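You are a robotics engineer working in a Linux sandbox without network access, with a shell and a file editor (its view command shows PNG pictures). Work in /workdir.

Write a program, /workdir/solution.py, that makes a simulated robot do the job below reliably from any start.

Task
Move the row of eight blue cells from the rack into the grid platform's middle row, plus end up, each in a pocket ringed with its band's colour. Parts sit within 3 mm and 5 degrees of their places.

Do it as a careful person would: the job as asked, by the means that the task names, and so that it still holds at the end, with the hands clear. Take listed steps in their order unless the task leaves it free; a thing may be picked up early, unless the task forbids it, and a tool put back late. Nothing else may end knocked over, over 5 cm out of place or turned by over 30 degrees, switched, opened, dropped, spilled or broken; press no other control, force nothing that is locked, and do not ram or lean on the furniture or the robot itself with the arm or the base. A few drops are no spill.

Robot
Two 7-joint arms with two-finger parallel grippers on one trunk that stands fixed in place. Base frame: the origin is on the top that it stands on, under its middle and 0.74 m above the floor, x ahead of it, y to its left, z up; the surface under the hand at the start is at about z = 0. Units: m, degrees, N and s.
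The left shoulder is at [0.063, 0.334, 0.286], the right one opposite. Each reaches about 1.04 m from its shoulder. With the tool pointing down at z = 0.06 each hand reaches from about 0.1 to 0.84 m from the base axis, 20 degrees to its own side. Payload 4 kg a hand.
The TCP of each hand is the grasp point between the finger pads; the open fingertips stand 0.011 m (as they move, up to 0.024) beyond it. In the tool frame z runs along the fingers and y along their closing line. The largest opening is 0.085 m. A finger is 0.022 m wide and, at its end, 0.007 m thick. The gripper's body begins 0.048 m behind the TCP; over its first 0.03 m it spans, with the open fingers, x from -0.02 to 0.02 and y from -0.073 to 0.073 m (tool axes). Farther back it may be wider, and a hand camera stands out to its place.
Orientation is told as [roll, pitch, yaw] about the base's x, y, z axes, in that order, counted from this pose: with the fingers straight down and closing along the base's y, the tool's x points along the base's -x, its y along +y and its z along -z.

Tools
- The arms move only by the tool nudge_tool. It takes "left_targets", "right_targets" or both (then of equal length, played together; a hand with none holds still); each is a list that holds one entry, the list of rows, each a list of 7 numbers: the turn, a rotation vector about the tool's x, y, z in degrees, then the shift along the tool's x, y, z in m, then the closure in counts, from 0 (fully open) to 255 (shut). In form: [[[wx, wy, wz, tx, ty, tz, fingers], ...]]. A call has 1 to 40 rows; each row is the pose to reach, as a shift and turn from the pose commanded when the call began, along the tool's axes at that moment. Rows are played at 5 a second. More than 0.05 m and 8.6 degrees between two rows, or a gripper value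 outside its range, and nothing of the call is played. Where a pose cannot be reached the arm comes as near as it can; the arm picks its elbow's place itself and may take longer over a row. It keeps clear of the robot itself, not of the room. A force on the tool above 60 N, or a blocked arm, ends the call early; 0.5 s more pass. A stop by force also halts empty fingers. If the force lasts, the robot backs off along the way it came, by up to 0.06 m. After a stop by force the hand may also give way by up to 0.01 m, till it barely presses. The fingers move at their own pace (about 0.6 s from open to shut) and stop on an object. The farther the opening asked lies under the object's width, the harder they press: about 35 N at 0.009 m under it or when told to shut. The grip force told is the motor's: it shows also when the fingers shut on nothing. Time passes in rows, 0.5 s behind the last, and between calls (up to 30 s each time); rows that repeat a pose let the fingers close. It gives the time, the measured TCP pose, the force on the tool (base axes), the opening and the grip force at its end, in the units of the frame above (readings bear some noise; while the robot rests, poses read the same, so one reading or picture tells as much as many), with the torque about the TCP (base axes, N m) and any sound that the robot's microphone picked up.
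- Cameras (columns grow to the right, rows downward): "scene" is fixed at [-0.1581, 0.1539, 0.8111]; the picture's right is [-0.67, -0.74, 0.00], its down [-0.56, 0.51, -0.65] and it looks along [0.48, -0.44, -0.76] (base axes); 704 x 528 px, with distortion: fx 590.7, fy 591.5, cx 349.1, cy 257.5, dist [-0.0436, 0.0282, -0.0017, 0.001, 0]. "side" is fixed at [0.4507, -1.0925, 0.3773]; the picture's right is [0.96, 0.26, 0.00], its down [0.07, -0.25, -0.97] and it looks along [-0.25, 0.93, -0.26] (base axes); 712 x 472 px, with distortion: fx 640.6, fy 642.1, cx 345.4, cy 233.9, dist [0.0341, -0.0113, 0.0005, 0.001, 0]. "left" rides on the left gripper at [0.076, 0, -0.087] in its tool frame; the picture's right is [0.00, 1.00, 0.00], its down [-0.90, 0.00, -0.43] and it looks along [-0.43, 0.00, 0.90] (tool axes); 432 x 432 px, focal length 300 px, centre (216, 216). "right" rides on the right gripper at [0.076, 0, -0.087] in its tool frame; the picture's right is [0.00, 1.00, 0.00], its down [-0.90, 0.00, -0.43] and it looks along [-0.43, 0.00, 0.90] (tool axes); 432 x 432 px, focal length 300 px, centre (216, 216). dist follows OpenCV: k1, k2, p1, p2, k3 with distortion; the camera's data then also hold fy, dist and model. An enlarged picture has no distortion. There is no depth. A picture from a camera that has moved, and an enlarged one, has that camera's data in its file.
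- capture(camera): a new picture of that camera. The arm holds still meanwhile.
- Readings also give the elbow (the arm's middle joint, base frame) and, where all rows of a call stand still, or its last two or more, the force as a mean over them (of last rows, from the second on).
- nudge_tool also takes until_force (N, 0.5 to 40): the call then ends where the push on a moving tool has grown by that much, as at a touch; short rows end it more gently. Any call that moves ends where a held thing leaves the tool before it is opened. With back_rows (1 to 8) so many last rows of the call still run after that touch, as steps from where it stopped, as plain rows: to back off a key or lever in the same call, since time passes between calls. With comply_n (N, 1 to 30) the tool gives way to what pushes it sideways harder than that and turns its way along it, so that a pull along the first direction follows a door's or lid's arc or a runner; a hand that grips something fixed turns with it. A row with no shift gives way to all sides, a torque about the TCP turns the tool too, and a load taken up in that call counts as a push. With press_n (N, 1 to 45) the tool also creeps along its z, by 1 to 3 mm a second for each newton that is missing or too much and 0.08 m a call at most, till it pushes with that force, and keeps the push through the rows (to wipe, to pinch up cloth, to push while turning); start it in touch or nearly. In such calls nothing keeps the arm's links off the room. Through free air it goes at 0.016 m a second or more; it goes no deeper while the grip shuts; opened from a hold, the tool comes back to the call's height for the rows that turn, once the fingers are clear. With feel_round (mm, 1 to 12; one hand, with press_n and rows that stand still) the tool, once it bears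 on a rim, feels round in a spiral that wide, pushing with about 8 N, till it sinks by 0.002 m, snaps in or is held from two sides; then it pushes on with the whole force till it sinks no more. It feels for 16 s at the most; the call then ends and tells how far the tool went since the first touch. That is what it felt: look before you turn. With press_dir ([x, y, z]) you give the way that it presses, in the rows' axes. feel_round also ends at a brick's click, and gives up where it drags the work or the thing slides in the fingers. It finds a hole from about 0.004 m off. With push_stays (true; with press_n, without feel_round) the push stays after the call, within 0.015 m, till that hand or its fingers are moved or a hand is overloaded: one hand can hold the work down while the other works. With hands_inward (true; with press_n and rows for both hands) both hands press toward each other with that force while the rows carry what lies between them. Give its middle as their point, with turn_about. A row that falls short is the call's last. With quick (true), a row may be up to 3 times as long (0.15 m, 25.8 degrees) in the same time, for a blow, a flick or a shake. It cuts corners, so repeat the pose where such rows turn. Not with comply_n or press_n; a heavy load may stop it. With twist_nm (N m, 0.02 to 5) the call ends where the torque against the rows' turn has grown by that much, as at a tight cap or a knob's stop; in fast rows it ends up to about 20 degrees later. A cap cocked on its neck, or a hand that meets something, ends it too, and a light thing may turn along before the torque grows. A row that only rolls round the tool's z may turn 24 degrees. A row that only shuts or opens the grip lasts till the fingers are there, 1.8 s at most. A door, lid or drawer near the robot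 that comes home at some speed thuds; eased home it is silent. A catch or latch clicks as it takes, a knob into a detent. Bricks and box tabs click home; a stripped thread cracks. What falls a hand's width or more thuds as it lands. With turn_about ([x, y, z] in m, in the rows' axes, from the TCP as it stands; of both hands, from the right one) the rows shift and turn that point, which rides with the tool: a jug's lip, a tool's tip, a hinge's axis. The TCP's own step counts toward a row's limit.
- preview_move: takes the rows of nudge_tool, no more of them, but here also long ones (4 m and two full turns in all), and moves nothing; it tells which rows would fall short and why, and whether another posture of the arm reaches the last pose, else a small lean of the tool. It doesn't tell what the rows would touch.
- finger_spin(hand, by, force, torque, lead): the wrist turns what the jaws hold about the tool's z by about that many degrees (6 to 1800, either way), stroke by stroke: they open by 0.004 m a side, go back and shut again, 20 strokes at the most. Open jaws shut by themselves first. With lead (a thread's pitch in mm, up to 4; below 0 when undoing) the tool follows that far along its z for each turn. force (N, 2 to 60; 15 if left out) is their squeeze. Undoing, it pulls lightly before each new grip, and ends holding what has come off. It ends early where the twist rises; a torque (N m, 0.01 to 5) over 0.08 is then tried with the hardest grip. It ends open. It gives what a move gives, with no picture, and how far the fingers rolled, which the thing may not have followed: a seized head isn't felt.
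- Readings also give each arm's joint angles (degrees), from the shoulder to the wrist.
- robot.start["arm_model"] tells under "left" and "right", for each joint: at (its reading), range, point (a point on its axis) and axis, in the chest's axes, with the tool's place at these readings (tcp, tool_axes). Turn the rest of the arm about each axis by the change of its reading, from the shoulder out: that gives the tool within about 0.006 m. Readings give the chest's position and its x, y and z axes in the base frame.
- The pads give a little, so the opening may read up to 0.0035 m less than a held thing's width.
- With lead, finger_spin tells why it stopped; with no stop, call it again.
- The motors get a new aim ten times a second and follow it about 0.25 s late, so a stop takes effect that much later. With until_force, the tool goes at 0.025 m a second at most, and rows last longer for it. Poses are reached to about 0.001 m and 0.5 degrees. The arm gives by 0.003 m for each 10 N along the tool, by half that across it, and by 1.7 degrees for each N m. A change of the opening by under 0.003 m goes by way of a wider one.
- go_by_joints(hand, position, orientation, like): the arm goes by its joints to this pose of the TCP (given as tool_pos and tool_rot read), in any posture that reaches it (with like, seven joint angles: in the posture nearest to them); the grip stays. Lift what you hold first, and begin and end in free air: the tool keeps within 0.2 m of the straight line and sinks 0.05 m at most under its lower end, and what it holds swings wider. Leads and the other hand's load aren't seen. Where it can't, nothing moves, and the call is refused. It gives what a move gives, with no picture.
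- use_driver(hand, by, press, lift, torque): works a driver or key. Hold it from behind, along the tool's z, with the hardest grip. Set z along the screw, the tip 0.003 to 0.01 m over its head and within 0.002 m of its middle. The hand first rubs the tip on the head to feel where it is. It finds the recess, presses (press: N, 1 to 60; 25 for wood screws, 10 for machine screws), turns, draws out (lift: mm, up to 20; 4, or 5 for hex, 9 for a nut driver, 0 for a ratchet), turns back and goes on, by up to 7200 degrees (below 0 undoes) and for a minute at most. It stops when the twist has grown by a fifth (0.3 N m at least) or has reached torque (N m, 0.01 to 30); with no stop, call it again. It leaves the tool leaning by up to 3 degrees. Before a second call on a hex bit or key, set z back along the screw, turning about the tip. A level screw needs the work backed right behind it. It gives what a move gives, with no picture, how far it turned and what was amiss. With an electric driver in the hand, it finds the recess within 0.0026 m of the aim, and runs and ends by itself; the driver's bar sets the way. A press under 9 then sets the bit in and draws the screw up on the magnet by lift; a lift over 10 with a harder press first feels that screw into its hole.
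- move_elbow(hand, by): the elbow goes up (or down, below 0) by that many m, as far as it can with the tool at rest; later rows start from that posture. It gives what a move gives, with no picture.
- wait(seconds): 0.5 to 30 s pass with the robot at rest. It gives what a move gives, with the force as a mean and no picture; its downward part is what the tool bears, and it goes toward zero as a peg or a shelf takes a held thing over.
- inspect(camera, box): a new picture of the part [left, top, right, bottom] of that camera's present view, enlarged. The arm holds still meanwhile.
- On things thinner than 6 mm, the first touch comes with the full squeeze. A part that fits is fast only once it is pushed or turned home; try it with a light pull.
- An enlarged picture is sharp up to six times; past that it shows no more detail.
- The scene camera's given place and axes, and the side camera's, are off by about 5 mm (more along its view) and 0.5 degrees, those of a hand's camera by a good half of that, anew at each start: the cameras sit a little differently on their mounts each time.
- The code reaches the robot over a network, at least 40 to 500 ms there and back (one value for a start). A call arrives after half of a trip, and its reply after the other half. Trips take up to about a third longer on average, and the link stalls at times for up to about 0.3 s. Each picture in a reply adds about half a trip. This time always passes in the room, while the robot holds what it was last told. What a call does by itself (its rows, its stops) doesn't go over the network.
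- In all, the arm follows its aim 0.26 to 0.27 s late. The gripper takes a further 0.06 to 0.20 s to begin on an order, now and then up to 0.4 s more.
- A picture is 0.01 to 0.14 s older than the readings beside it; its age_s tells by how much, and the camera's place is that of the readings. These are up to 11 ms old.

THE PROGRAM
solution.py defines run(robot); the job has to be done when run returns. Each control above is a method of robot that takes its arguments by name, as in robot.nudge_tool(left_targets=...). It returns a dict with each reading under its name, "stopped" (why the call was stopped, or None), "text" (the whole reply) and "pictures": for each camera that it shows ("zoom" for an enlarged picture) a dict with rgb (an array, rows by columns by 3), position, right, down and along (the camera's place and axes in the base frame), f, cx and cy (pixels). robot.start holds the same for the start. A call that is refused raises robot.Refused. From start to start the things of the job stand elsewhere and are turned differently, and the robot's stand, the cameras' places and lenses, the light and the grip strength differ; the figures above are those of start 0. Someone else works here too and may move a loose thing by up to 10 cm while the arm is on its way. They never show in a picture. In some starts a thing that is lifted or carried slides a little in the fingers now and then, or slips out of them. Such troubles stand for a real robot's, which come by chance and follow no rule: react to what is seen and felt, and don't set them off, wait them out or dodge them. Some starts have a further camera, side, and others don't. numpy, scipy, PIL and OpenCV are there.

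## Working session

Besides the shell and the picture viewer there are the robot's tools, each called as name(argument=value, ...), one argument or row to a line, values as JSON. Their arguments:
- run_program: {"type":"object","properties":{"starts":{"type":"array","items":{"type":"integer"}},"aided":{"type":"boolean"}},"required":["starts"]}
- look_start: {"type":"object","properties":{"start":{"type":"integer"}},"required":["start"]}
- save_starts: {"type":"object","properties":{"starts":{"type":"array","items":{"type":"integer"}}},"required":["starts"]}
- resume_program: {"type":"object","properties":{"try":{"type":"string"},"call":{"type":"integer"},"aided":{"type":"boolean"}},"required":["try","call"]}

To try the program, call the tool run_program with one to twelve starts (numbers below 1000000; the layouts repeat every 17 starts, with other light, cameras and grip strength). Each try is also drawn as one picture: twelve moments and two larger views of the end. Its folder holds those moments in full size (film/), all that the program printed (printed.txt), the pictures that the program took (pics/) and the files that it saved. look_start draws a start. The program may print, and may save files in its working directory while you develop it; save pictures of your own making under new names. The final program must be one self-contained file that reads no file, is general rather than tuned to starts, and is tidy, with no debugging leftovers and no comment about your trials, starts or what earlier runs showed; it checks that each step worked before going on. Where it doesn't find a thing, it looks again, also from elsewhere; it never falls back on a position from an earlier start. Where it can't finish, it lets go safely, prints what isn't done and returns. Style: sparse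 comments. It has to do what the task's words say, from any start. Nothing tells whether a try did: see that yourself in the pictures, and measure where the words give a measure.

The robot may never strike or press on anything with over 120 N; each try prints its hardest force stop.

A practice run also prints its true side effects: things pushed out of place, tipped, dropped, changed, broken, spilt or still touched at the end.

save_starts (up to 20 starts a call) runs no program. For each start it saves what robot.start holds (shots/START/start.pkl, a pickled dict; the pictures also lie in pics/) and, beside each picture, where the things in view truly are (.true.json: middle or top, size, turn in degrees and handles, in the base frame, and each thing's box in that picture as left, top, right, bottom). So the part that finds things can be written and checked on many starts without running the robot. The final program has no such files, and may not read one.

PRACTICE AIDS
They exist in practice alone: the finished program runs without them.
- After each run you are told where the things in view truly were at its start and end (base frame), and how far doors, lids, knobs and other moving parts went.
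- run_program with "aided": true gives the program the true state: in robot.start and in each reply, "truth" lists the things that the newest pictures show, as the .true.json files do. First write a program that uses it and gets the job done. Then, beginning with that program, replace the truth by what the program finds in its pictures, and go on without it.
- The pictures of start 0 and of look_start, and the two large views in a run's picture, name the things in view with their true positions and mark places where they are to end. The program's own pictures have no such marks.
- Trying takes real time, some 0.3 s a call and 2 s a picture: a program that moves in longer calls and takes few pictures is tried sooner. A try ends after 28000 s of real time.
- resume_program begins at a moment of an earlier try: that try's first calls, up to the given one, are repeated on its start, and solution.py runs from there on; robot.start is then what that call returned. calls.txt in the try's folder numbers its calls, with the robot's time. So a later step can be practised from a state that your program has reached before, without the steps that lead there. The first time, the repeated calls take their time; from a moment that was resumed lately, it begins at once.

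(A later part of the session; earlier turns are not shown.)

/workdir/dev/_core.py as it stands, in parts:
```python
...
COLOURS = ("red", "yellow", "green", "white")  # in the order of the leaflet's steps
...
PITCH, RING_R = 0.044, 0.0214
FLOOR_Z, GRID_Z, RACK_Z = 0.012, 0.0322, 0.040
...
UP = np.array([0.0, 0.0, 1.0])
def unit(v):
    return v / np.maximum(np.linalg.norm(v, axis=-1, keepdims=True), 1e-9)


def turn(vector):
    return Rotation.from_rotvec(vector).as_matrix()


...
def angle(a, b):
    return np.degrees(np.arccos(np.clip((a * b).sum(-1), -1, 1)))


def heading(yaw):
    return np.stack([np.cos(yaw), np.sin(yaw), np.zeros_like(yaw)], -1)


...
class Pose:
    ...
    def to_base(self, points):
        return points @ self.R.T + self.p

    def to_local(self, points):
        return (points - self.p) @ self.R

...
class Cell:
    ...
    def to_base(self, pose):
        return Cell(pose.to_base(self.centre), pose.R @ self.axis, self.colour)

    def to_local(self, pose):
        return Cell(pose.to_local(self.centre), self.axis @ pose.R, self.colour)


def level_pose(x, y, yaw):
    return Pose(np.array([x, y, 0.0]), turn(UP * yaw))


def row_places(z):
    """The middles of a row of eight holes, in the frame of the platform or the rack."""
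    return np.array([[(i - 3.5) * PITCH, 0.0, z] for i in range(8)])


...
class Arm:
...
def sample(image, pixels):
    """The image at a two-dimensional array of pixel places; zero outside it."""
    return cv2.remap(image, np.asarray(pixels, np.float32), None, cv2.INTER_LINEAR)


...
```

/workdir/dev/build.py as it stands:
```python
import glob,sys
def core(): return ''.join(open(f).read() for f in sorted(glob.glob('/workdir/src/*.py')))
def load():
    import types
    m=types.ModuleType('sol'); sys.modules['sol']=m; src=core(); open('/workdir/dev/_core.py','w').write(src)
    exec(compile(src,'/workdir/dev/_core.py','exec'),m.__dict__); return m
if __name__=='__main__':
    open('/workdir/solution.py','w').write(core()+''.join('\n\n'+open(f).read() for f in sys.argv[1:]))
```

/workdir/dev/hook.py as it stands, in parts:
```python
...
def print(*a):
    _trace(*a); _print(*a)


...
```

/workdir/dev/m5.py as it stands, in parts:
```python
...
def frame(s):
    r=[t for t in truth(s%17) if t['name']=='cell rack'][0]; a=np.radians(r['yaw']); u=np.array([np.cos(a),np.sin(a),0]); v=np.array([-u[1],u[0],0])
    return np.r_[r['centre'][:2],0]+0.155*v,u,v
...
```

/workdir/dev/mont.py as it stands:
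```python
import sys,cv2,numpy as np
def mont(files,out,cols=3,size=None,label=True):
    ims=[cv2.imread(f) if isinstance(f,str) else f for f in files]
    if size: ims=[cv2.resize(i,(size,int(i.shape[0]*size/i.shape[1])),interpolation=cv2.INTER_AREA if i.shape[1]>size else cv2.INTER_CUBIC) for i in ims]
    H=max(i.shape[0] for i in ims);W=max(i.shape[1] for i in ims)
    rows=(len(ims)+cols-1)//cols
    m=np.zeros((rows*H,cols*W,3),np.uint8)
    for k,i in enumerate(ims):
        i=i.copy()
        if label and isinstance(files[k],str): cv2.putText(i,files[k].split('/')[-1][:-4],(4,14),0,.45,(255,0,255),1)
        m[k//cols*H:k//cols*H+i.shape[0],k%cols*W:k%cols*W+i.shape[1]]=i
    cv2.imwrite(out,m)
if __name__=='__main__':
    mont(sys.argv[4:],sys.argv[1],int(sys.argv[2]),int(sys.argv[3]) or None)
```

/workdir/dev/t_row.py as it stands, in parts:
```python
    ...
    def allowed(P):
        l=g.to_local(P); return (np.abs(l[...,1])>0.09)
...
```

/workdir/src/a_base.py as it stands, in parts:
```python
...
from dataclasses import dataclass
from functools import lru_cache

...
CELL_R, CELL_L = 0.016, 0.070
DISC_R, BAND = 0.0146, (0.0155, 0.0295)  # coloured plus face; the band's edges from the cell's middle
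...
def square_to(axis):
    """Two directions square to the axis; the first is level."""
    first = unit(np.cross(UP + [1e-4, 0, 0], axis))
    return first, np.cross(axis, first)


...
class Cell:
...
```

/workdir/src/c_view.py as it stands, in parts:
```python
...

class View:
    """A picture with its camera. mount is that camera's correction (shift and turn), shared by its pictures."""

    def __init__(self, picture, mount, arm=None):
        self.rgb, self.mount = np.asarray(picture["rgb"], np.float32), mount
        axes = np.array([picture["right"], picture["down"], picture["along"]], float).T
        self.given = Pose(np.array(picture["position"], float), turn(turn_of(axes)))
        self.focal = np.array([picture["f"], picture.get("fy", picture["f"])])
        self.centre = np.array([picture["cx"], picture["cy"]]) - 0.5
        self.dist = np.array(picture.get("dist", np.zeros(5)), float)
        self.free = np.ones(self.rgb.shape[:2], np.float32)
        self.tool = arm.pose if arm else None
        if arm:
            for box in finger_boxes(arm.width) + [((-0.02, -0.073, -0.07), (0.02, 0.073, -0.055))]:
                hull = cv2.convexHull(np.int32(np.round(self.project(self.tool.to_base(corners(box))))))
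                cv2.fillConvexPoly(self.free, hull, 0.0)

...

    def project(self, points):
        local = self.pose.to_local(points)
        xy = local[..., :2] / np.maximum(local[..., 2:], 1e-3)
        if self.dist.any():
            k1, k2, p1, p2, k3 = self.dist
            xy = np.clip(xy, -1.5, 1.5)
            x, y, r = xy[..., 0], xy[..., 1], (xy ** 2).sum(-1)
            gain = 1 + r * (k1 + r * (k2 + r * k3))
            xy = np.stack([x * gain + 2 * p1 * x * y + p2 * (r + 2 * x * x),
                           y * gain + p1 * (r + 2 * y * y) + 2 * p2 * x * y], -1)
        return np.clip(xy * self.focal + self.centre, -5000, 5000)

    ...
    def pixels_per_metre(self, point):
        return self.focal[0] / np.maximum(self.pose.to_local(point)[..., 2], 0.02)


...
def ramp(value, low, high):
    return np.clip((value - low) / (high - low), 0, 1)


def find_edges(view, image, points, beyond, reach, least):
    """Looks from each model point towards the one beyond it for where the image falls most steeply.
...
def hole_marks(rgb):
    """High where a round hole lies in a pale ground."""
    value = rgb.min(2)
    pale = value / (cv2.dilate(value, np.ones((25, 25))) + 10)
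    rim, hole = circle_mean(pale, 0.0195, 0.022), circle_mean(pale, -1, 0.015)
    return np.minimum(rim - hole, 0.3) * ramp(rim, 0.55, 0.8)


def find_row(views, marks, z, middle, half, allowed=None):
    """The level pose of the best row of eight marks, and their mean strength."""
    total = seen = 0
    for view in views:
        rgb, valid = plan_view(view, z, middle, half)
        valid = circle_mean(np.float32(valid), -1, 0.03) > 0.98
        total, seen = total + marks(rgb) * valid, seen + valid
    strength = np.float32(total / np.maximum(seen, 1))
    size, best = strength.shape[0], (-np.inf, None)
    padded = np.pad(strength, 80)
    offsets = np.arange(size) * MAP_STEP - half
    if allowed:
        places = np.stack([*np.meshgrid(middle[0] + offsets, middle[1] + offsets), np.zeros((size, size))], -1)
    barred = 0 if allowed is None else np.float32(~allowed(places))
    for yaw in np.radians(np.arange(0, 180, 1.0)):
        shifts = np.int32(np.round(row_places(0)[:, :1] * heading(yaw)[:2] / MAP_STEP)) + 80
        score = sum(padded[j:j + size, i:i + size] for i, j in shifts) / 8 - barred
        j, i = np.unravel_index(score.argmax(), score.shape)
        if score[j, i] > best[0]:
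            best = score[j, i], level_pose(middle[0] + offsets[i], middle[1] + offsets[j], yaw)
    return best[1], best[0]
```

View /workdir/view/a.png

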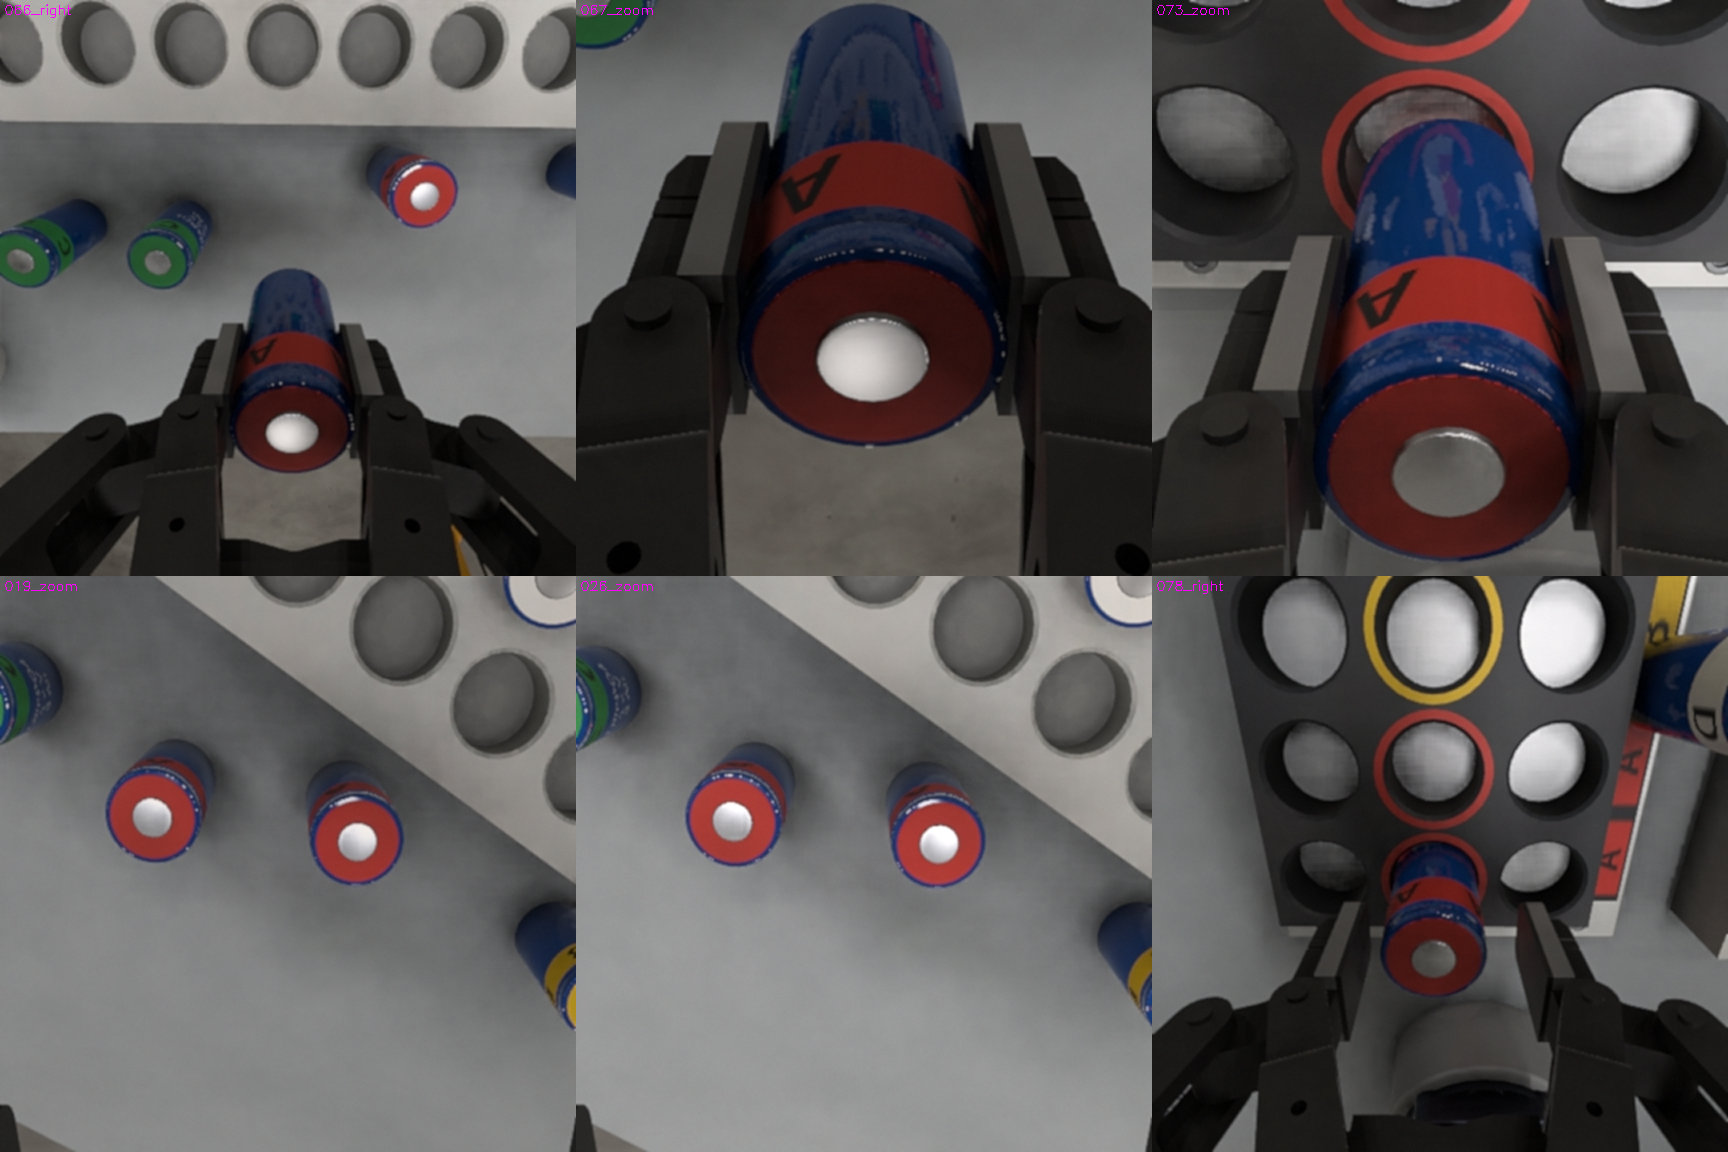

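```bash
cd /workdir; python3 - <<'E'
s=open('src/c_view.py').read()
s=s.replace('''        self.rgb, self.mount = np.asarray(picture["rgb"], np.float32), mount
''','''        self.rgb, self.mount = balanced(np.asarray(picture["rgb"], np.float32)), mount
''')
s=s.replace('''class View:
''','''def balanced(rgb):
    """The picture without its colour cast, taking the near-grey pixels as grey."""
    pixels = rgb[::3, ::3].reshape(-1, 3) + 1
    tint = pixels / pixels.mean(1, keepdims=True)
    grey = (np.ptp(tint, axis=1) < 0.3) & (pixels.mean(1) > 50) & (pixels.max(1) < 250)
    return rgb / np.median(tint[grey], axis=0) if grey.sum() > 500 else rgb


class View:
''')
s+='''

def fit_platform(views, grid, calibrate=False, reaches=(0.005, 0.003, 0.0015)):
    """Fits the platform, and if asked the camera's mount, to the rings' outer edges.

    Returns its pose and the number of edge points that agree with it.
    """
    around = heading(np.radians([a for a in range(0, 360, 10) if 20 < a % 180 < 160]))
    rims, beyond = ((row_places(GRID_Z)[:, None] + r * around).reshape(-1, 3) for r in (RING_R, RING_R + 0.001))
    mount, first = views[0].mount, grid
    x = np.r_[np.zeros(3), mount] if calibrate else np.zeros(3)

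    def apply(x):
        if calibrate:
            mount[:] = x[3:]
        return Pose(first.p + [x[0], x[1], 0], first.R @ turn(UP * x[2]))

    def misses(x, edges):
        pose = apply(x)
        rows = [((view.project(pose.to_base(rims[found])) - pixels) * normals).sum(1)
                for view, (found, pixels, normals) in zip(views, edges)]
        return np.concatenate(rows + [x / [0.01, 0.01, 0.02, 0.003, 0.003, 0.003, 0.006, 0.006, 0.006][:len(x)]])

    for reach in reaches:
        edges = [find_edges(view, np.log(view.rgb.max(2) + 20), grid.to_base(rims), grid.to_base(beyond),
                            max(1.5, reach * view.pixels_per_metre(grid.p)), 0.1) for view in views]
        fit = least_squares(misses, x, args=(edges,), loss="cauchy", f_scale=0.5, x_scale=1e-3)
        x, grid = fit.x, apply(fit.x)
    return grid, int((np.abs(fit.fun[:-len(x)]) < 1).sum())
'''
open('src/c_view.py','w').write(s)
E
cat > dev/data.py <<'E'
import build,time,sys,os,types,glob,pickle,numpy as np,cv2
S=build.load()
from mont import mont
from m5 import frame,truth
def runs(): return sorted(glob.glob('/workdir/runs/00[678]_*'))
def load(run):
    start,log=pickle.load(open(run+'/log.pkl','rb')); s=int(run.split('start')[-1])
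    rb=types.SimpleNamespace(start=start); arms={k:S.Arm(rb,k) for k in('left','right')}
    mounts={k:np.zeros(6) for k in('scene','side','left','right')}; V=[]; other=[]; cells={}
    for n,k,r in log:
        if r is None: continue
        if 'left_tool_pos' in r:
            for a in arms.values(): a.reading=r
        if r.get('pictures'):
            c=k['camera']; p=list(r['pictures'].values())[0]
            if c in arms: V.append(S.View(p,mounts[c],arms[c])); side=c
            else: other.append(S.View(p,mounts[c]))
        for t in r.get('truth',[]):
            if t['name'].endswith('banded cell'): cells[tuple(np.round(t['centre'],2))]=t
    return types.SimpleNamespace(s=s,start=start,log=log,V=V,other=other,cells=list(cells.values()),arm=arms[side],mount=mounts[side],frame=frame(s),mounts=mounts)
def calibrated(run):
    d=load(run); o,u,v=d.frame
    g=S.level_pose(*o[:2],np.arctan2(u[1],u[0])); d.grid,d.n=S.fit_platform(d.V[:4],g,True); return d
E
cat > dev/t_plat.py <<'E'
from data import *
for run in runs():
    d=load(run); o,u,v=d.frame; t=time.time()
    g,sc=S.find_row(d.V[:4],S.ring_marks,S.GRID_Z,o+[.02,.02,0],0.26)
    if g.R[:,0]@u<0: g=S.Pose(g.p,g.R@S.turn(S.UP*np.pi))
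    g2,n=S.fit_platform(d.V[:4],g,True); t=time.time()-t; m=d.mount.copy()
    r,sr=S.find_row(d.V[:4],S.hole_marks,S.RACK_Z,g2.p,0.4,lambda P:g2.to_local(P)[...,1]<-.09)
    close=[S.fit_platform([x],g2,reaches=(.002,.001)) for x in d.V[4:]]
    print(d.s,'%.2f'%sc,np.round((g.p-o)[:2]*1e3),np.round((g2.p-o)[:2]*1e3,1),'%.1f'%S.angle(g2.R[:,0],u),n,np.round(m[:3]*1e3,1),np.round(np.degrees(m[3:]),2),'%.1fs'%t,'rack %.2f'%sr,np.round(g2.to_local(r.p)[:2]*1e3),'close',[(np.round((c.p-g2.p)[:2]*1e3,1).tolist(),n) for c,n in close])
E
cd dev; python3 t_plat.py
```

```text
0 0.21 [-2. -2.] [0.7 0.3] 0.0 562 [-0.8 -4.2  1.7] [0.07 0.2  0.1 ] 0.8s rack 0.30 [   3. -156.] close [([0.0, 0.0], 0), ([0.0, 0.0], 0), ([-0.3, 0.8], 132)]
15 0.27 [ 0. -0.] [-1.9 -1.5] 0.1 593 [-2.3 -2.3  6.4] [-0.28  0.01 -0.13] 0.8s rack 0.30 [  -0. -154.] close [([-1.0, -0.7], 27), ([-0.0, 0.4], 82), ([-0.7, 0.2], 91)]
7 0.15 [-2.  2.] [ 0.2 -0.8] 0.0 577 [ 0.3 -5.7  2.2] [-0.09 -0.27 -0.33] 0.8s rack 0.30 [  -0. -154.] close [([-0.1, -0.4], 106), ([-0.2, 0.1], 58), ([0.0, -0.5], 145)]
18 0.31 [ 0. -0.] [0.5 0.1] 0.0 566 [-1.5 -2.5 -1.1] [-0.5   0.17 -0.16] 0.8s rack 0.30 [  -0. -156.] close [([0.3, -0.7], 114), ([0.8, -0.4], 124), ([0.5, -1.1], 115)]
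19 0.26 [ 2. -0.] [-0.9  2.5] 0.0 613 [ 0.2 -1.8 -1. ] [ 0.12 -0.4  -0.05] 0.8s rack 0.30 [   0. -156.] close [([-0.1, -0.4], 94), ([0.0, -0.4], 91), ([0.2, -0.8], 133)]
20 0.35 [ 0. -0.] [ 0.3 -0.1] 0.0 600 [-1.3 -0.1 -1.8] [-0.22  0.15 -0.  ] 0.6s rack 0.30 [  -1. -157.] close [([0.0, 0.0], 129), ([0.1, -0.2], 72), ([0.0, 0.0], 140)]
21 0.22 [0. 4.] [-1.2 -0. ] 0.0 595 [ 2.  -4.8 -1.6] [-0.37  0.16 -0.01] 0.8s rack 0.30 [  -0. -156.] close [([0.4, -0.6], 129), ([0.5, -0.8], 66), ([0.8, -0.7], 117)]
22 0.21 [-2. -2.] [-1.4  0. ] 0.0 566 [-0.5 -4.   4.4] [-0.4  -0.26 -0.19] 0.9s rack 0.30 [  -1. -154.] close [([0.7, 0.1], 108), ([2.0, -0.1], 48), ([0.6, 0.7], 29)]
23 0.22 [2. 2.] [1.3 1.7] 0.0 591 [-4.1 -1.8  6. ] [-0.01  0.08  0.02] 0.9s rack 0.30 [   0. -156.] close [([-0.0, 0.2], 83), ([-0.2, 0.2], 68), ([-0.5, -0.3], 81)]
25 0.28 [2. 4.] [0.6 2.1] 0.0 604 [-0.3  0.1  1.5] [-0.4  -0.13  0.22] 0.9s rack 0.30 [   0. -156.] close [([0.0, 0.4], 76), ([0.2, 0.4], 79), ([0.0, 0.0], 0)]
17 0.33 [0. 2.] [0.2 1. ] 0.0 589 [ 0.  -1.2 -0.5] [-0.17 -0.03  0.51] 0.9s rack 0.30 [   3. -156.] close [([0.0, 0.0], 0), ([0.0, 0.0], 0), ([-0.0, 0.1], 131)]
26 0.35 [-2.  2.] [-0.2  0.8] 0.0 609 [1.9 0.7 1.2] [-0.06 -0.02  0.03] 0.7s rack 0.25 [ -42. -156.] close [([-0.3, 0.4], 77), ([-0.2, 0.2], 19), ([-0.1, 0.3], 113)]
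30 0.28 [ 0. -0.] [-1.3  0.6] 0.0 626 [-0.7  0.1 -2.6] [-0.27 -0.1   0.25] 0.8s rack 0.26 [  -0. -156.] close [([-0.4, 0.5], 103), ([0.3, 0.4], 11), ([0.0, 0.0], 0)]
31 0.28 [ 0. -2.] [-0.3  0.7] 0.0 589 [-0.5 -1.5  5.8] [-0.05 -0.06 -0.12] 0.7s rack 0.30 [   0. -156.] close [([0.3, -0.2], 101), ([0.3, -0.3], 131), ([0.6, 0.1], 52)]
```

```bash
cd /workdir/dev; cat > t_col.py <<'E'
from data import *
np.set_printoptions(precision=2,suppress=True,linewidth=170)
acc={}
ims=[]
for run in runs():
    d=calibrated(run); o,u,v=d.frame; off=d.grid.p-o
    for V in d.V:
        cam=V.pose.p
        for t in d.cells:
            if t['tilt']>2: continue
            c=np.array(t['centre'])+off; to=S.unit(cam-c); n=S.unit(to*[1,1,0]); tt=np.cross(S.UP,n); col=t['name'].split('-')[0]
            def put(k,P):
                px=V.project(P)[None]; ok=S.sample(V.free,px)[0]>.99
                if ok.all(): acc.setdefault(k,[]).append(np.median(S.sample(V.rgb,px)[0],0))
            a=np.linspace(0,6.28,12)[:,None]
            put('disc '+col,c+[0,0,.035]+.0105*(np.cos(a)*n+np.sin(a)*tt))
            if to[2]<.93:
                a=np.linspace(-.8,.8,7)[:,None]
                put('band '+col,c+[0,0,.022]+.016*(np.cos(a)*n+np.sin(a)*tt))
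                put('body',c+[0,0,.004]+.016*(np.cos(a)*n+np.sin(a)*tt))
        for i,p in enumerate(S.row_places(S.GRID_Z)):
            px=V.project(d.grid.to_base(p+.0198*S.heading(np.linspace(0,6.28,24))))[None]
            if (S.sample(V.free,px)>.99).all(): acc.setdefault('ring '+S.COLOURS[i//2],[]).append(np.median(S.sample(V.rgb,px)[0],0))
    for V in (d.V[2],d.V[4]):
        r,g,b=V.rgb.transpose(2,0,1); f=(b-np.maximum(r,.5*(r+g)))/(b+r+g+40); f=np.minimum(f,(b-g)*2.5/(b+r+g+40))
        if d.s in(0,15,7,20,31,23): ims+=[np.uint8(np.clip(V.rgb[...,::-1],0,255)),cv2.applyColorMap(np.uint8(np.clip(f/.3,0,1)*255),cv2.COLORMAP_JET)]
for k in sorted(acc):
    A=np.array(acc[k]); ch=A/(A.sum(1,keepdims=True)+1e-6)
    print(k,len(A),'sum',np.percentile(A.sum(1),[2,50,98]),*[np.percentile(ch[:,j],[3,50,97]) for j in range(3)])
mont(ims[:24],'/workdir/view/a.png',6,300)
E
python3 t_col.py
```

```text
band green 71 sum [103.79 162.86 229.4 ] [0.2  0.22 0.25] [0.39 0.48 0.53] [0.27 0.3  0.37]
band red 87 sum [128.76 171.3  231.09] [0.41 0.56 0.64] [0.19 0.21 0.25] [0.17 0.23 0.35]
band white 86 sum [214.24 345.62 469.86] [0.3  0.34 0.36] [0.31 0.33 0.34] [0.31 0.32 0.38]
band yellow 87 sum [174.25 250.41 332.05] [0.39 0.47 0.52] [0.34 0.38 0.41] [0.08 0.16 0.28]
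body 354 sum [ 82.09 145.87 231.51] [0.14 0.22 0.3 ] [0.28 0.3  0.32] [0.4  0.48 0.57]
disc green 76 sum [193.43 330.99 416.02] [0.22 0.23 0.27] [0.42 0.48 0.5 ] [0.27 0.29 0.31]
disc red 100 sum [210.3  338.84 418.31] [0.49 0.58 0.61] [0.21 0.22 0.24] [0.18 0.21 0.26]
disc white 93 sum [495.33 652.25 762.82] [0.32 0.34 0.35] [0.33 0.33 0.34] [0.32 0.32 0.34]
disc yellow 94 sum [302.19 466.51 600.87] [0.41 0.47 0.5 ] [0.36 0.39 0.41] [0.09 0.14 0.21]
ring green 105 sum [221.3  349.11 420.56] [0.24 0.26 0.29] [0.4  0.44 0.48] [0.28 0.29 0.3 ]
ring red 76 sum [202.17 340.89 431.88] [0.36 0.52 0.57] [0.22 0.25 0.32] [0.21 0.23 0.32]
ring white 73 sum [399.84 676.96 765.02] [0.33 0.34 0.34] [0.33 0.33 0.34] [0.32 0.33 0.34]
ring yellow 101 sum [308.39 487.13 605.71] [0.41 0.44 0.48] [0.35 0.38 0.39] [0.13 0.18 0.23]
```

View /workdir/view/a.png

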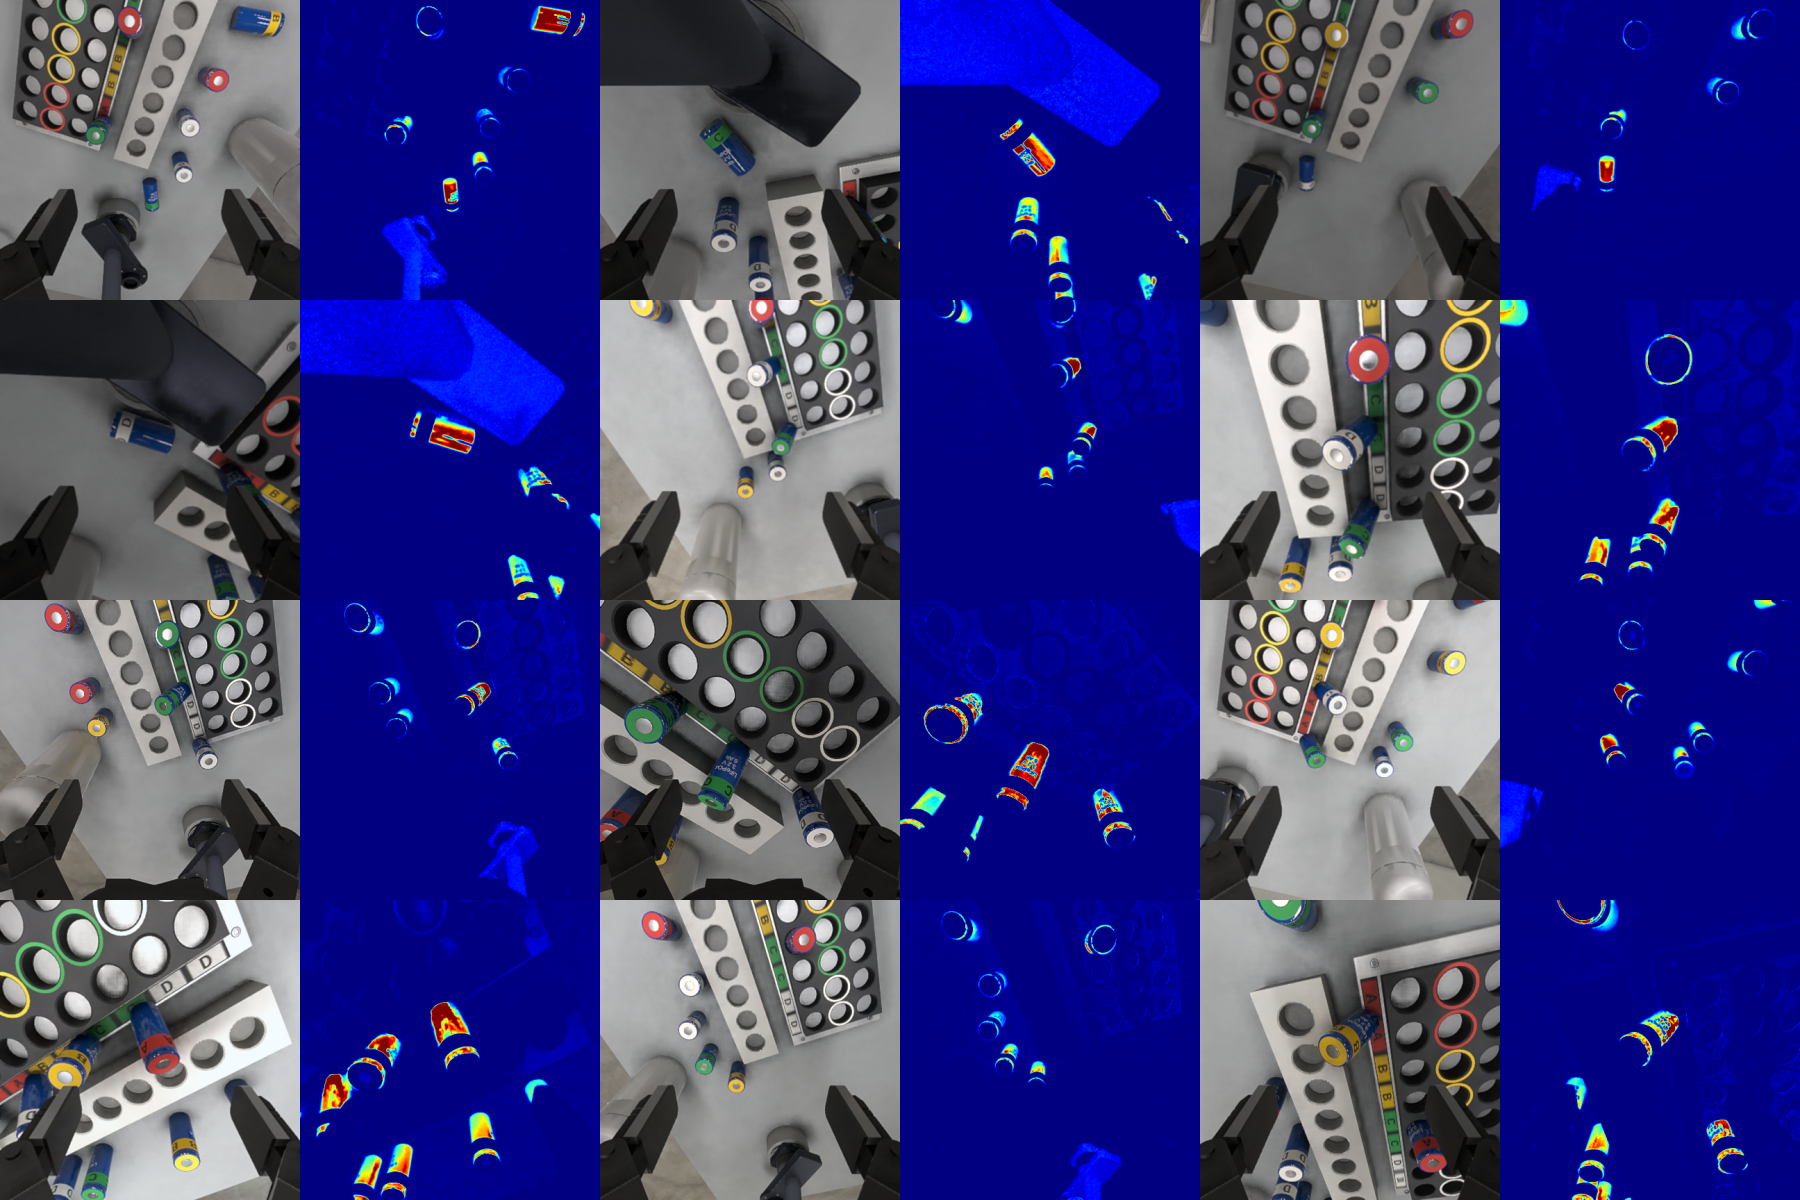

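```bash
cd /workdir; python3 - <<'E'
s=open('src/c_view.py').read()
s=s.replace('''    return np.minimum(rim - hole, 0.3) * ramp(rim, 0.55, 0.8)''','''    return 0.35 * np.tanh((rim - hole) / 0.35) * ramp(rim, 0.55, 0.8)''')
s=s.replace('''def find_row(views, marks, z, middle, half, allowed=None):''','''def find_row(views, marks, z, middle, half, penalty=None):''')
s=s.replace('''    if allowed:
        places = np.stack([*np.meshgrid(middle[0] + offsets, middle[1] + offsets), np.zeros((size, size))], -1)
    barred = 0 if allowed is None else np.float32(~allowed(places))
''','''    places = np.stack([*np.meshgrid(middle[0] + offsets, middle[1] + offsets), np.zeros((size, size))], -1)
    barred = np.float32(penalty(places)) if penalty else 0
''')
s=s.replace('''    def project(self, points):''','''    @cached_property
    def tints(self):
        """How much each pixel looks like each of COLOURS, and lastly like a cell's blue."""
        r, g, b = np.moveaxis(self.rgb, 2, 0)
        total = r + g + b
        chroma = (r - (g + b) / 2 + 0.866j * (g - b)) / (total + 40)
        strong = ramp(np.abs(chroma), 0.05, 0.11)
        red, yellow, green, blue = (strong * ramp(-np.abs(np.angle(chroma * np.exp(-1j * hue))), -0.52, -0.3)
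                                    for hue in np.radians([-5, 45, 137, 225]))
        white = (1 - strong) * ramp(total / np.percentile(total, 70), 0.3, 0.55)
        return np.float32(np.stack([red, yellow, green, white, blue], -1))

    def project(self, points):''')
s+='''

def ring_colours(views, grid):
    """The colour of each ring, as a share of votes for each of COLOURS."""
    rings = row_places(GRID_Z)[:, None] + (RING_R - 0.0016) * heading(np.radians(np.arange(0, 360, 10)))
    votes = np.zeros((8, 4))
    for view in views:
        pixels = view.project(grid.to_base(rings))
        votes += (sample(view.tints[..., :4].copy(), pixels) * sample(view.free, pixels)[..., None]).sum(1)
    votes[:, 3] /= 2
    return votes / (votes.sum(1, keepdims=True) + 5)
'''
open('src/c_view.py','w').write(s)
s=open('src/a_base.py').read()
s=s.replace("from functools import lru_cache","from functools import cached_property, lru_cache")
open('src/a_base.py','w').write(s)
E
cat > src/d_cells.py <<'E'


# ---------------------------------------------------------------- finding cells

def facing(view, centres, axes):
    """Cosine and sine between the axes and the way to the camera, and the directions to the near side and flank."""
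    to = unit(view.pose.p - centres)
    cosine = (to * axes).sum(-1, keepdims=True)
    near = unit(to - cosine * axes + 1e-6)
    return cosine, np.sqrt(np.maximum(1 - cosine ** 2, 0)), near, np.cross(axes, near)


def on_cylinder(stations, radius, angles):
    return np.array([[s, radius * np.cos(a), radius * np.sin(a)] for s in stations for a in np.radians(angles)])


BODY_PROBES = on_cylinder((-0.026, -0.012, 0.0, 0.010, 0.0322), CELL_R, (-45, 0, 45))
BAND_PROBES = on_cylinder((0.019, 0.026), CELL_R, (-50, 0, 50))
DISC_PROBES = on_cylinder((CELL_L / 2,), 0.011, range(0, 360, 60))
FLANK_PROBES = on_cylinder((-0.015, 0.008, 0.03), CELL_R + 0.005, (-90, 90))


def cell_scores(views, masks, centres, axes):
    """How well a cell at each pose explains the pictures, for each of COLOURS; about 0.8 for a true one."""
    probes = np.vstack([BODY_PROBES, BAND_PROBES, DISC_PROBES, FLANK_PROBES])
    cuts = np.cumsum([len(BODY_PROBES), len(BAND_PROBES), len(DISC_PROBES)])
    sums, weights = np.zeros((3, len(centres), 5)), np.zeros((3, len(centres), 1))
    for view, mask in zip(views, masks):
        cosine, sine, near, flank = facing(view, centres, axes)
        end = axes * (CELL_L / 2 + 0.005 * sine) - near * (CELL_R + 0.005) * cosine
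        offsets = np.concatenate([probes @ np.stack([axes, near, flank], 1), end[:, None], -end[:, None]], 1)
        pixels = np.int32(view.project(centres[:, None] + offsets) + 0.5)
        inside = np.clip(pixels, 0, np.array(mask.shape[::-1]) - 1)
        seen = mask[inside[..., 1], inside[..., 0]] * (pixels == inside).all(-1)
        tints = view.tints[inside[..., 1], inside[..., 0]] * seen[..., None]
        for part, weight, tint, count in zip((0, 1, 1, 2), (sine, sine, np.maximum(cosine, 0), 1),
                                             np.split(tints, cuts, 1), np.split(seen, cuts, 1)):
            sums[part] += weight * tint.sum(1)
            weights[part] += weight * count.sum(1, keepdims=True)
    body, head, outside = sums / (weights + 1.0)
    return np.sqrt(body[:, 4:] * head[:, :4]) - 0.6 * (outside[:, 4:] + outside[:, :4] * [1, 1, 1, 0])


def without(view, mask, cells, margin=0.002):
    """The mask with the cells' outlines cleared."""
    mask = mask.copy()
    rims = on_cylinder((-CELL_L / 2 - margin, CELL_L / 2 + margin), CELL_R + margin, range(0, 360, 20))
    for cell in cells:
        points = cell.centre + rims @ np.array([cell.axis, *square_to(cell.axis)])
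        if view.pose.to_local(points)[:, 2].min() > 0.01:
            cv2.fillConvexPoly(mask, cv2.convexHull(np.int32(np.round(view.project(points)))), 0.0)
    return mask


def likely_poses(views, places):
    """Standing, leaning and lying poses whose body would be where the pictures show blue."""
    def leaning(tilt, count):
        return UP * np.cos(np.radians(tilt)) + heading(np.arange(count) * 2 * np.pi / count) * np.sin(np.radians(tilt))

    centres, axes = [], []
    for z, directions in ((0.016, leaning(90, 18)), (0.034, np.vstack([UP, -UP, leaning(58, 10)])),
                          (0.047, np.vstack([UP, -UP, leaning(28, 10), leaning(90, 14)])), (0.067, UP[None])):
        level = places + UP * z
        blue = seen = 0
        for view in views:
            pixels = view.project(level - UP * 0.008)
            free = sample(view.free, pixels)
            blue, seen = blue + free * sample(cv2.blur(view.tints[..., 4], (3, 3)), pixels), seen + free
        seeds = level[blue > 0.3 * seen + 0.1]
        centres.append(np.repeat(seeds, len(directions), 0))
        axes.append(np.tile(directions, (len(seeds), 1)))
    return np.concatenate(centres), np.concatenate(axes)


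def find_cells(views, places, known=()):
    """The cells over these places other than the known ones; each one found hides its pixels from the rest."""
    masks = [without(view, view.free, known) for view in views]
    centres, axes = likely_poses(views, places)
    rng, found = np.random.default_rng(0), []
    while len(centres) and len(found) < 12:
        scores = np.concatenate([cell_scores(views, masks, centres[i:i + 4000], axes[i:i + 4000]).max(1)
                                 for i in range(0, len(centres), 4000)])
        if scores.max() < 0.3:
            break
        start = centres[scores.argmax()]
        rivals = np.argsort(-scores + 9 * (np.linalg.norm(centres - start, axis=1) > 0.04))[:12]
        c, a = centres[rivals], axes[rivals]
        for spread in (1, 1, 0.7, 0.5, 0.3):
            noise = spread * rng.normal(size=(2, 40, 1, 3)) * (np.arange(40) > 0)[:, None, None]
            c, a = c + 0.0025 * noise[0], unit(a + 0.08 * noise[1])
            tried = cell_scores(views, masks, c.reshape(-1, 3), a.reshape(-1, 3)).reshape(40, -1, 4)
            best = tried.max(2).argmax(0), np.arange(len(rivals))
            c, a, tried = c[best], a[best], tried[best]
        k, colour = np.unravel_index(tried.argmax(), tried.shape)
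        cell, agreement = fit_cell(views, Cell(c[k], a[k], COLOURS[colour]), (0.004, 0.002))
        if tried.max() > 0.5 and agreement > 0.3:
            found.append((cell, tried.max(), agreement))
            masks = [without(view, mask, [cell]) for view, mask in zip(views, masks)]
        keep = (scores > 0.15) & (np.linalg.norm(centres - c[k], axis=1) > 0.02)
        keep[rivals] = False
        centres, axes = centres[keep], axes[keep]
    return found


def cell_outline(view, cell):
    """Points on the edges that the camera sees, and points just beyond them, along (axis, near side, flank).

    The first pair bounds the coloured parts, the second pair the blue body.
    """
    cosine, sine = (float(v[0]) for v in facing(view, cell.centre, cell.axis)[:2])
    edge = np.degrees(np.arccos(min(CELL_R / (np.linalg.norm(view.pose.p - cell.centre) * max(sine, 1e-3)), 1)))
    step, head, body = 0.0005, [], []
    if cosine > 0.25:
        head.append([on_cylinder([CELL_L / 2], r, range(0, 360, 15)) for r in (DISC_R, DISC_R + step)])
    if sine > 0.3:
        arc = np.linspace(-0.7 * edge, 0.7 * edge, 9)
        head += [[on_cylinder([s], CELL_R, arc) for s in pair]
                 for pair in ((BAND[0], BAND[0] - step), (BAND[1], BAND[1] + step))]
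        body.append([on_cylinder(np.linspace(-0.03, 0.01, 6), r, (-edge, edge)) for r in (CELL_R, CELL_R + step)])
        foot = arc if (view.pose.p - cell.foot) @ cell.axis > 0 else arc + 180
        body.append([on_cylinder([s], CELL_R - 0.0005, foot) for s in (0.0005 - CELL_L / 2, -CELL_L / 2)])
    return [np.concatenate(part, 1) if part else np.zeros((2, 0, 3)) for part in (head, body)]


def fit_cell(views, cell, reaches, leeway=(0.01, 0.01, 0.01), swing=0.3):
    """Fits the cell to its edges. Returns it and the share of the edge points in view that agree."""
    first, across = cell, np.array(square_to(cell.axis))

    def apply(x):
        return Cell(first.centre + x[:3], unit(first.axis + x[3:] @ across), first.colour)

    def place(view, cell, points):
        return cell.centre + points @ np.array([cell.axis, *facing(view, cell.centre, cell.axis)[2:]])

    def misses(x, edges):
        cell = apply(x)
        return np.concatenate([((view.project(place(view, cell, points)) - pixels) * normals).sum(1) / scale
                               for view, points, pixels, normals, scale in edges] + [x / [*leeway, swing, swing]])

    x = np.zeros(5)
    for reach in reaches:
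        edges, visible = [], 0
        for view in views:
            r, g, b = np.moveaxis(view.rgb, 2, 0)
            scale = view.pixels_per_metre(cell.centre)
            for image, least, spread, (points, beyond) in zip((r + g - b, b - (r + g) / 2), (5, 2.5), (1, 2),
                                                              cell_outline(view, cell)):
                if len(points):
                    at = place(view, cell, points)
                    found, pixels, normals = find_edges(view, image, at, place(view, cell, beyond),
                                                        max(1.5, reach * scale), least)
                    edges.append((view, points[found], pixels, normals, spread * (0.6 + 1e-4 * scale)))
                    visible += (sample(view.free, view.project(at)[None]) > 0.99).sum()
        fit = least_squares(misses, x, args=(edges,), loss="cauchy", x_scale=[1e-3] * 3 + [0.03] * 2, max_nfev=12)
        x, cell = fit.x, apply(fit.x)
    return cell, (np.abs(fit.fun[:-5]) < 1.2).sum() / (visible + 5)
E
cat > dev/t_cells.py <<'E'
from data import *
np.set_printoptions(precision=1,suppress=True,linewidth=190)
def draw(V,cells,k=1):
    im=cv2.resize(np.uint8(np.clip(V.rgb[...,::-1],0,255)),None,fx=k,fy=k,interpolation=cv2.INTER_CUBIC)
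    for c in cells:
        fr=np.array([c.axis,*S.facing(V,c.centre,c.axis)[2:]])
        for part in S.cell_outline(V,c):
            for p in V.project(c.centre+part[0]@fr): cv2.circle(im,tuple(int(x) for x in (p+.5)*k),1,(255,0,255),-1)
    return im
def places(grid):
    u,v=np.meshgrid(np.arange(-.42,.42,.005),np.arange(-.44,.09,.005)); return grid.to_base(np.stack([u,v,0*u],-1))
if __name__=='__main__':
  sel=[int(a) for a in sys.argv[1:]]
  for run in runs():
    if sel and int(run.split('start')[-1]) not in sel: continue
    d=calibrated(run); o,u,v=d.frame; t=time.time(); off=d.grid.p-o
    F=S.find_cells(d.V[:4],places(d.grid)); t=time.time()-t; out=[]
    for c,sc,ag in F:
        tr=min(d.cells,key=lambda t:np.linalg.norm(t['centre']-c.centre)); e=(c.centre-off-tr['centre'])*1e3
        out.append('%s%s %.2f %.2f e%.0f z%.0f t%.0f/%d'%(c.colour[0],'' if tr['name'][0]==c.colour[0] else '!!',sc,ag,np.hypot(*e[:2]),e[2],S.angle(c.axis,S.UP),tr['tilt']))
    print(d.s,len(F),'%.1fs'%t,' | '.join(out), ''.join('RYGW'[k] for k in S.ring_colours(d.V[:4],d.grid).argmax(1)),'%.2f'%S.ring_colours(d.V[:4],d.grid).max(1).min())
    if sel: mont([draw(V,[c for c,_,_ in F],1.4) for V in d.V[:6]],'/workdir/view/a.png',3)
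E
cd dev; python3 t_cells.py
```

```text
0 8 9.4s y 0.95 0.80 e2 z-2 t83/90 | w 0.89 0.73 e1 z-3 t1/0 | g 0.93 0.77 e2 z-2 t88/90 | w 0.80 0.75 e0 z-4 t0/0 | g 0.80 0.62 e1 z-4 t1/0 | r 0.81 0.64 e1 z-4 t1/0 | r 0.78 0.70 e1 z-5 t0/0 | w!! 0.61 0.36 e3 z-14 t172/0 RRYYGGWW 0.88
15 6 13.3s w 0.91 0.72 e1 z-5 t81/90 | w 0.96 0.66 e1 z-4 t31/33 | g 0.83 0.50 e1 z-4 t2/0 | g 0.74 0.59 e1 z-4 t1/0 | w!! 0.63 0.33 e5 z-12 t175/0 | r 0.73 0.50 e2 z-5 t3/0 RRYYGGWW 0.88
7 6 14.0s w 0.92 0.72 e0 z-5 t24/25 | y 0.84 0.71 e0 z-3 t1/0 | w 0.64 0.65 e2 z-4 t4/0 | w!! 0.66 0.34 e23 z-14 t59/0 | r 0.71 0.68 e1 z-5 t1/0 | g 0.93 0.58 e1 z-5 t20/21 RRYYGGWW 0.90
18 6 8.3s w 0.91 0.74 e1 z-3 t2/0 | w 0.90 0.71 e0 z-3 t1/0 | r 0.81 0.60 e0 z-3 t2/0 | g 0.93 0.61 e1 z-3 t30/31 | g 0.92 0.58 e1 z-4 t28/29 | y 0.67 0.74 e1 z-4 t1/0 RRYYGGWW 0.90
19 8 9.9s w 0.84 0.76 e1 z-4 t0/0 | r 0.88 0.71 e1 z-5 t1/0 | g 0.89 0.71 e2 z-5 t1/0 | g 0.90 0.70 e1 z-5 t1/0 | w 0.95 0.80 e0 z-4 t26/26 | y 0.83 0.76 e1 z-4 t1/0 | y 0.93 0.75 e1 z-4 t28/28 | r 0.84 0.61 e1 z-5 t0/0 RRYYGGWW 0.88
20 8 10.4s w 0.81 0.77 e1 z-4 t2/0 | y 0.83 0.73 e1 z-4 t1/0 | w 0.87 0.81 e1 z-3 t1/0 | r 0.79 0.64 e1 z-5 t0/0 | g 0.92 0.72 e1 z-4 t32/33 | r 0.87 0.69 e1 z-4 t1/0 | w!! 0.67 0.39 e1 z-17 t176/0 | g 0.65 0.71 e1 z-4 t0/0 RRYYGGWW 0.90
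21 8 7.4s y 0.85 0.65 e1 z-3 t1/0 | w 0.94 0.71 e1 z-3 t28/29 | g 0.82 0.56 e1 z-3 t2/0 | g 0.75 0.51 e1 z-3 t1/0 | r 0.95 0.62 e1 z-4 t35/35 | w 0.73 0.72 e0 z-4 t1/0 | r 0.58 0.56 e2 z-5 t4/0 | w!! 0.50 0.30 e3 z-11 t174/0 RRYYGGWW 0.90
22 8 7.1s g 0.89 0.55 e2 z-2 t3/0 | y 0.76 0.68 e1 z-4 t1/0 | g 0.80 0.55 e1 z-4 t3/0 | y 0.67 0.64 e2 z-4 t1/0 | r 0.71 0.63 e0 z-5 t1/0 | w 0.57 0.64 e1 z-4 t1/0 | r 0.57 0.52 e3 z-4 t3/0 | w 0.55 0.69 e4 z-3 t3/0 RRYYGGWW 0.92
23 9 11.4s w 0.87 0.71 e1 z-3 t1/0 | w 0.94 0.74 e0 z-4 t27/28 | g 0.88 0.67 e1 z-3 t3/0 | y 0.88 0.71 e1 z-4 t1/0 | r 0.86 0.56 e1 z-4 t1/0 | r 0.93 0.68 e1 z-5 t29/30 | w!! 0.72 0.37 e9 z-28 t98/25 | g 0.70 0.55 e1 z-2 t24/25 | y 0.66 0.70 e1 z-4 t2/0 RRYYGGWW 0.88
25 9 10.4s w 0.82 0.59 e0 z-1 t1/0 | y 0.74 0.50 e5 z0 t2/0 | r 0.72 0.42 e3 z-1 t5/0 | y 0.73 0.53 e2 z-2 t5/0 | g 0.71 0.36 e3 z-4 t24/27 | w 0.70 0.54 e3 z-3 t4/0 | w!! 0.58 0.34 e5 z-20 t95/0 | w!! 0.59 0.31 e7 z-9 t67/28 | r 0.56 0.37 e8 z-0 t28/28 RRYYGGWW 0.71
17 8 9.9s y 0.94 0.80 e3 z-2 t86/90 | g 0.92 0.74 e2 z-3 t85/90 | w 0.92 0.75 e1 z-4 t1/0 | w 0.84 0.74 e0 z-4 t1/0 | g 0.78 0.66 e1 z-4 t1/0 | r 0.85 0.69 e0 z-4 t1/0 | y 0.74 0.73 e3 z-4 t4/0 | r 0.72 0.71 e1 z-4 t0/0 RRYYGGWW 0.88
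26 8 9.4s y 0.86 0.73 e0 z-4 t1/0 | w 0.96 0.81 e0 z-3 t1/0 | r 0.90 0.69 e0 z-4 t0/0 | w 0.85 0.82 e0 z-4 t0/0 | g 0.84 0.70 e0 z-4 t1/0 | g 0.94 0.72 e1 z-4 t23/23 | y 0.61 0.60 e1 z-4 t1/0 | r 0.70 0.71 e0 z-4 t1/0 RRYYGGWW 0.88
30 7 8.9s w 0.85 0.75 e1 z-3 t1/0 | y 0.84 0.64 e1 z-3 t1/0 | g 0.78 0.54 e2 z-3 t1/0 | r 0.69 0.48 e4 z-4 t6/0 | w 0.74 0.61 e1 z-3 t1/0 | g 0.80 0.57 e1 z-4 t0/0 | r 0.90 0.66 e2 z-4 t27/28 RRYYGGWW 0.88
31 8 9.9s w 0.83 0.74 e0 z-3 t1/0 | g 0.87 0.66 e0 z-5 t2/0 | g 0.91 0.69 e1 z-4 t2/0 | y 0.93 0.76 e0 z-4 t29/29 | w 0.75 0.63 e0 z-4 t1/0 | y 0.88 0.74 e0 z-3 t1/0 | r 0.76 0.57 e0 z-5 t1/0 | r 0.72 0.54 e1 z-4 t1/0 RRYYGGWW 0.91
```

```bash
cd /workdir/dev; cat > t_ov.py <<'E'
from t_cells import *
ims=[]
for run in runs():
    s=int(run.split('start')[-1])
    if s not in (0,26,19,25): continue
    d=calibrated(run); o,u,v=d.frame; off=d.grid.p-o
    C=[S.Cell(np.array(t['centre'])+off,S.UP,'red') for t in d.cells if t['tilt']<2]
    n=0
    for V in d.V[::-1]:
        for c in C:
            p=V.project(c.centre); cs,sn=S.facing(V,c.centre,c.axis)[:2]
            if p.min()>50 and p[0]<380 and p[1]<300 and sn>.5 and n<4:
                im=draw(V,[c],5); q=np.int32(p*5); ims.append(im[q[1]-220:q[1]+220,q[0]-220:q[0]+220]); n+=1
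mont(ims,'/workdir/view/a.png',4)
E
python3 t_ov.py
```

```text
(no output)
```

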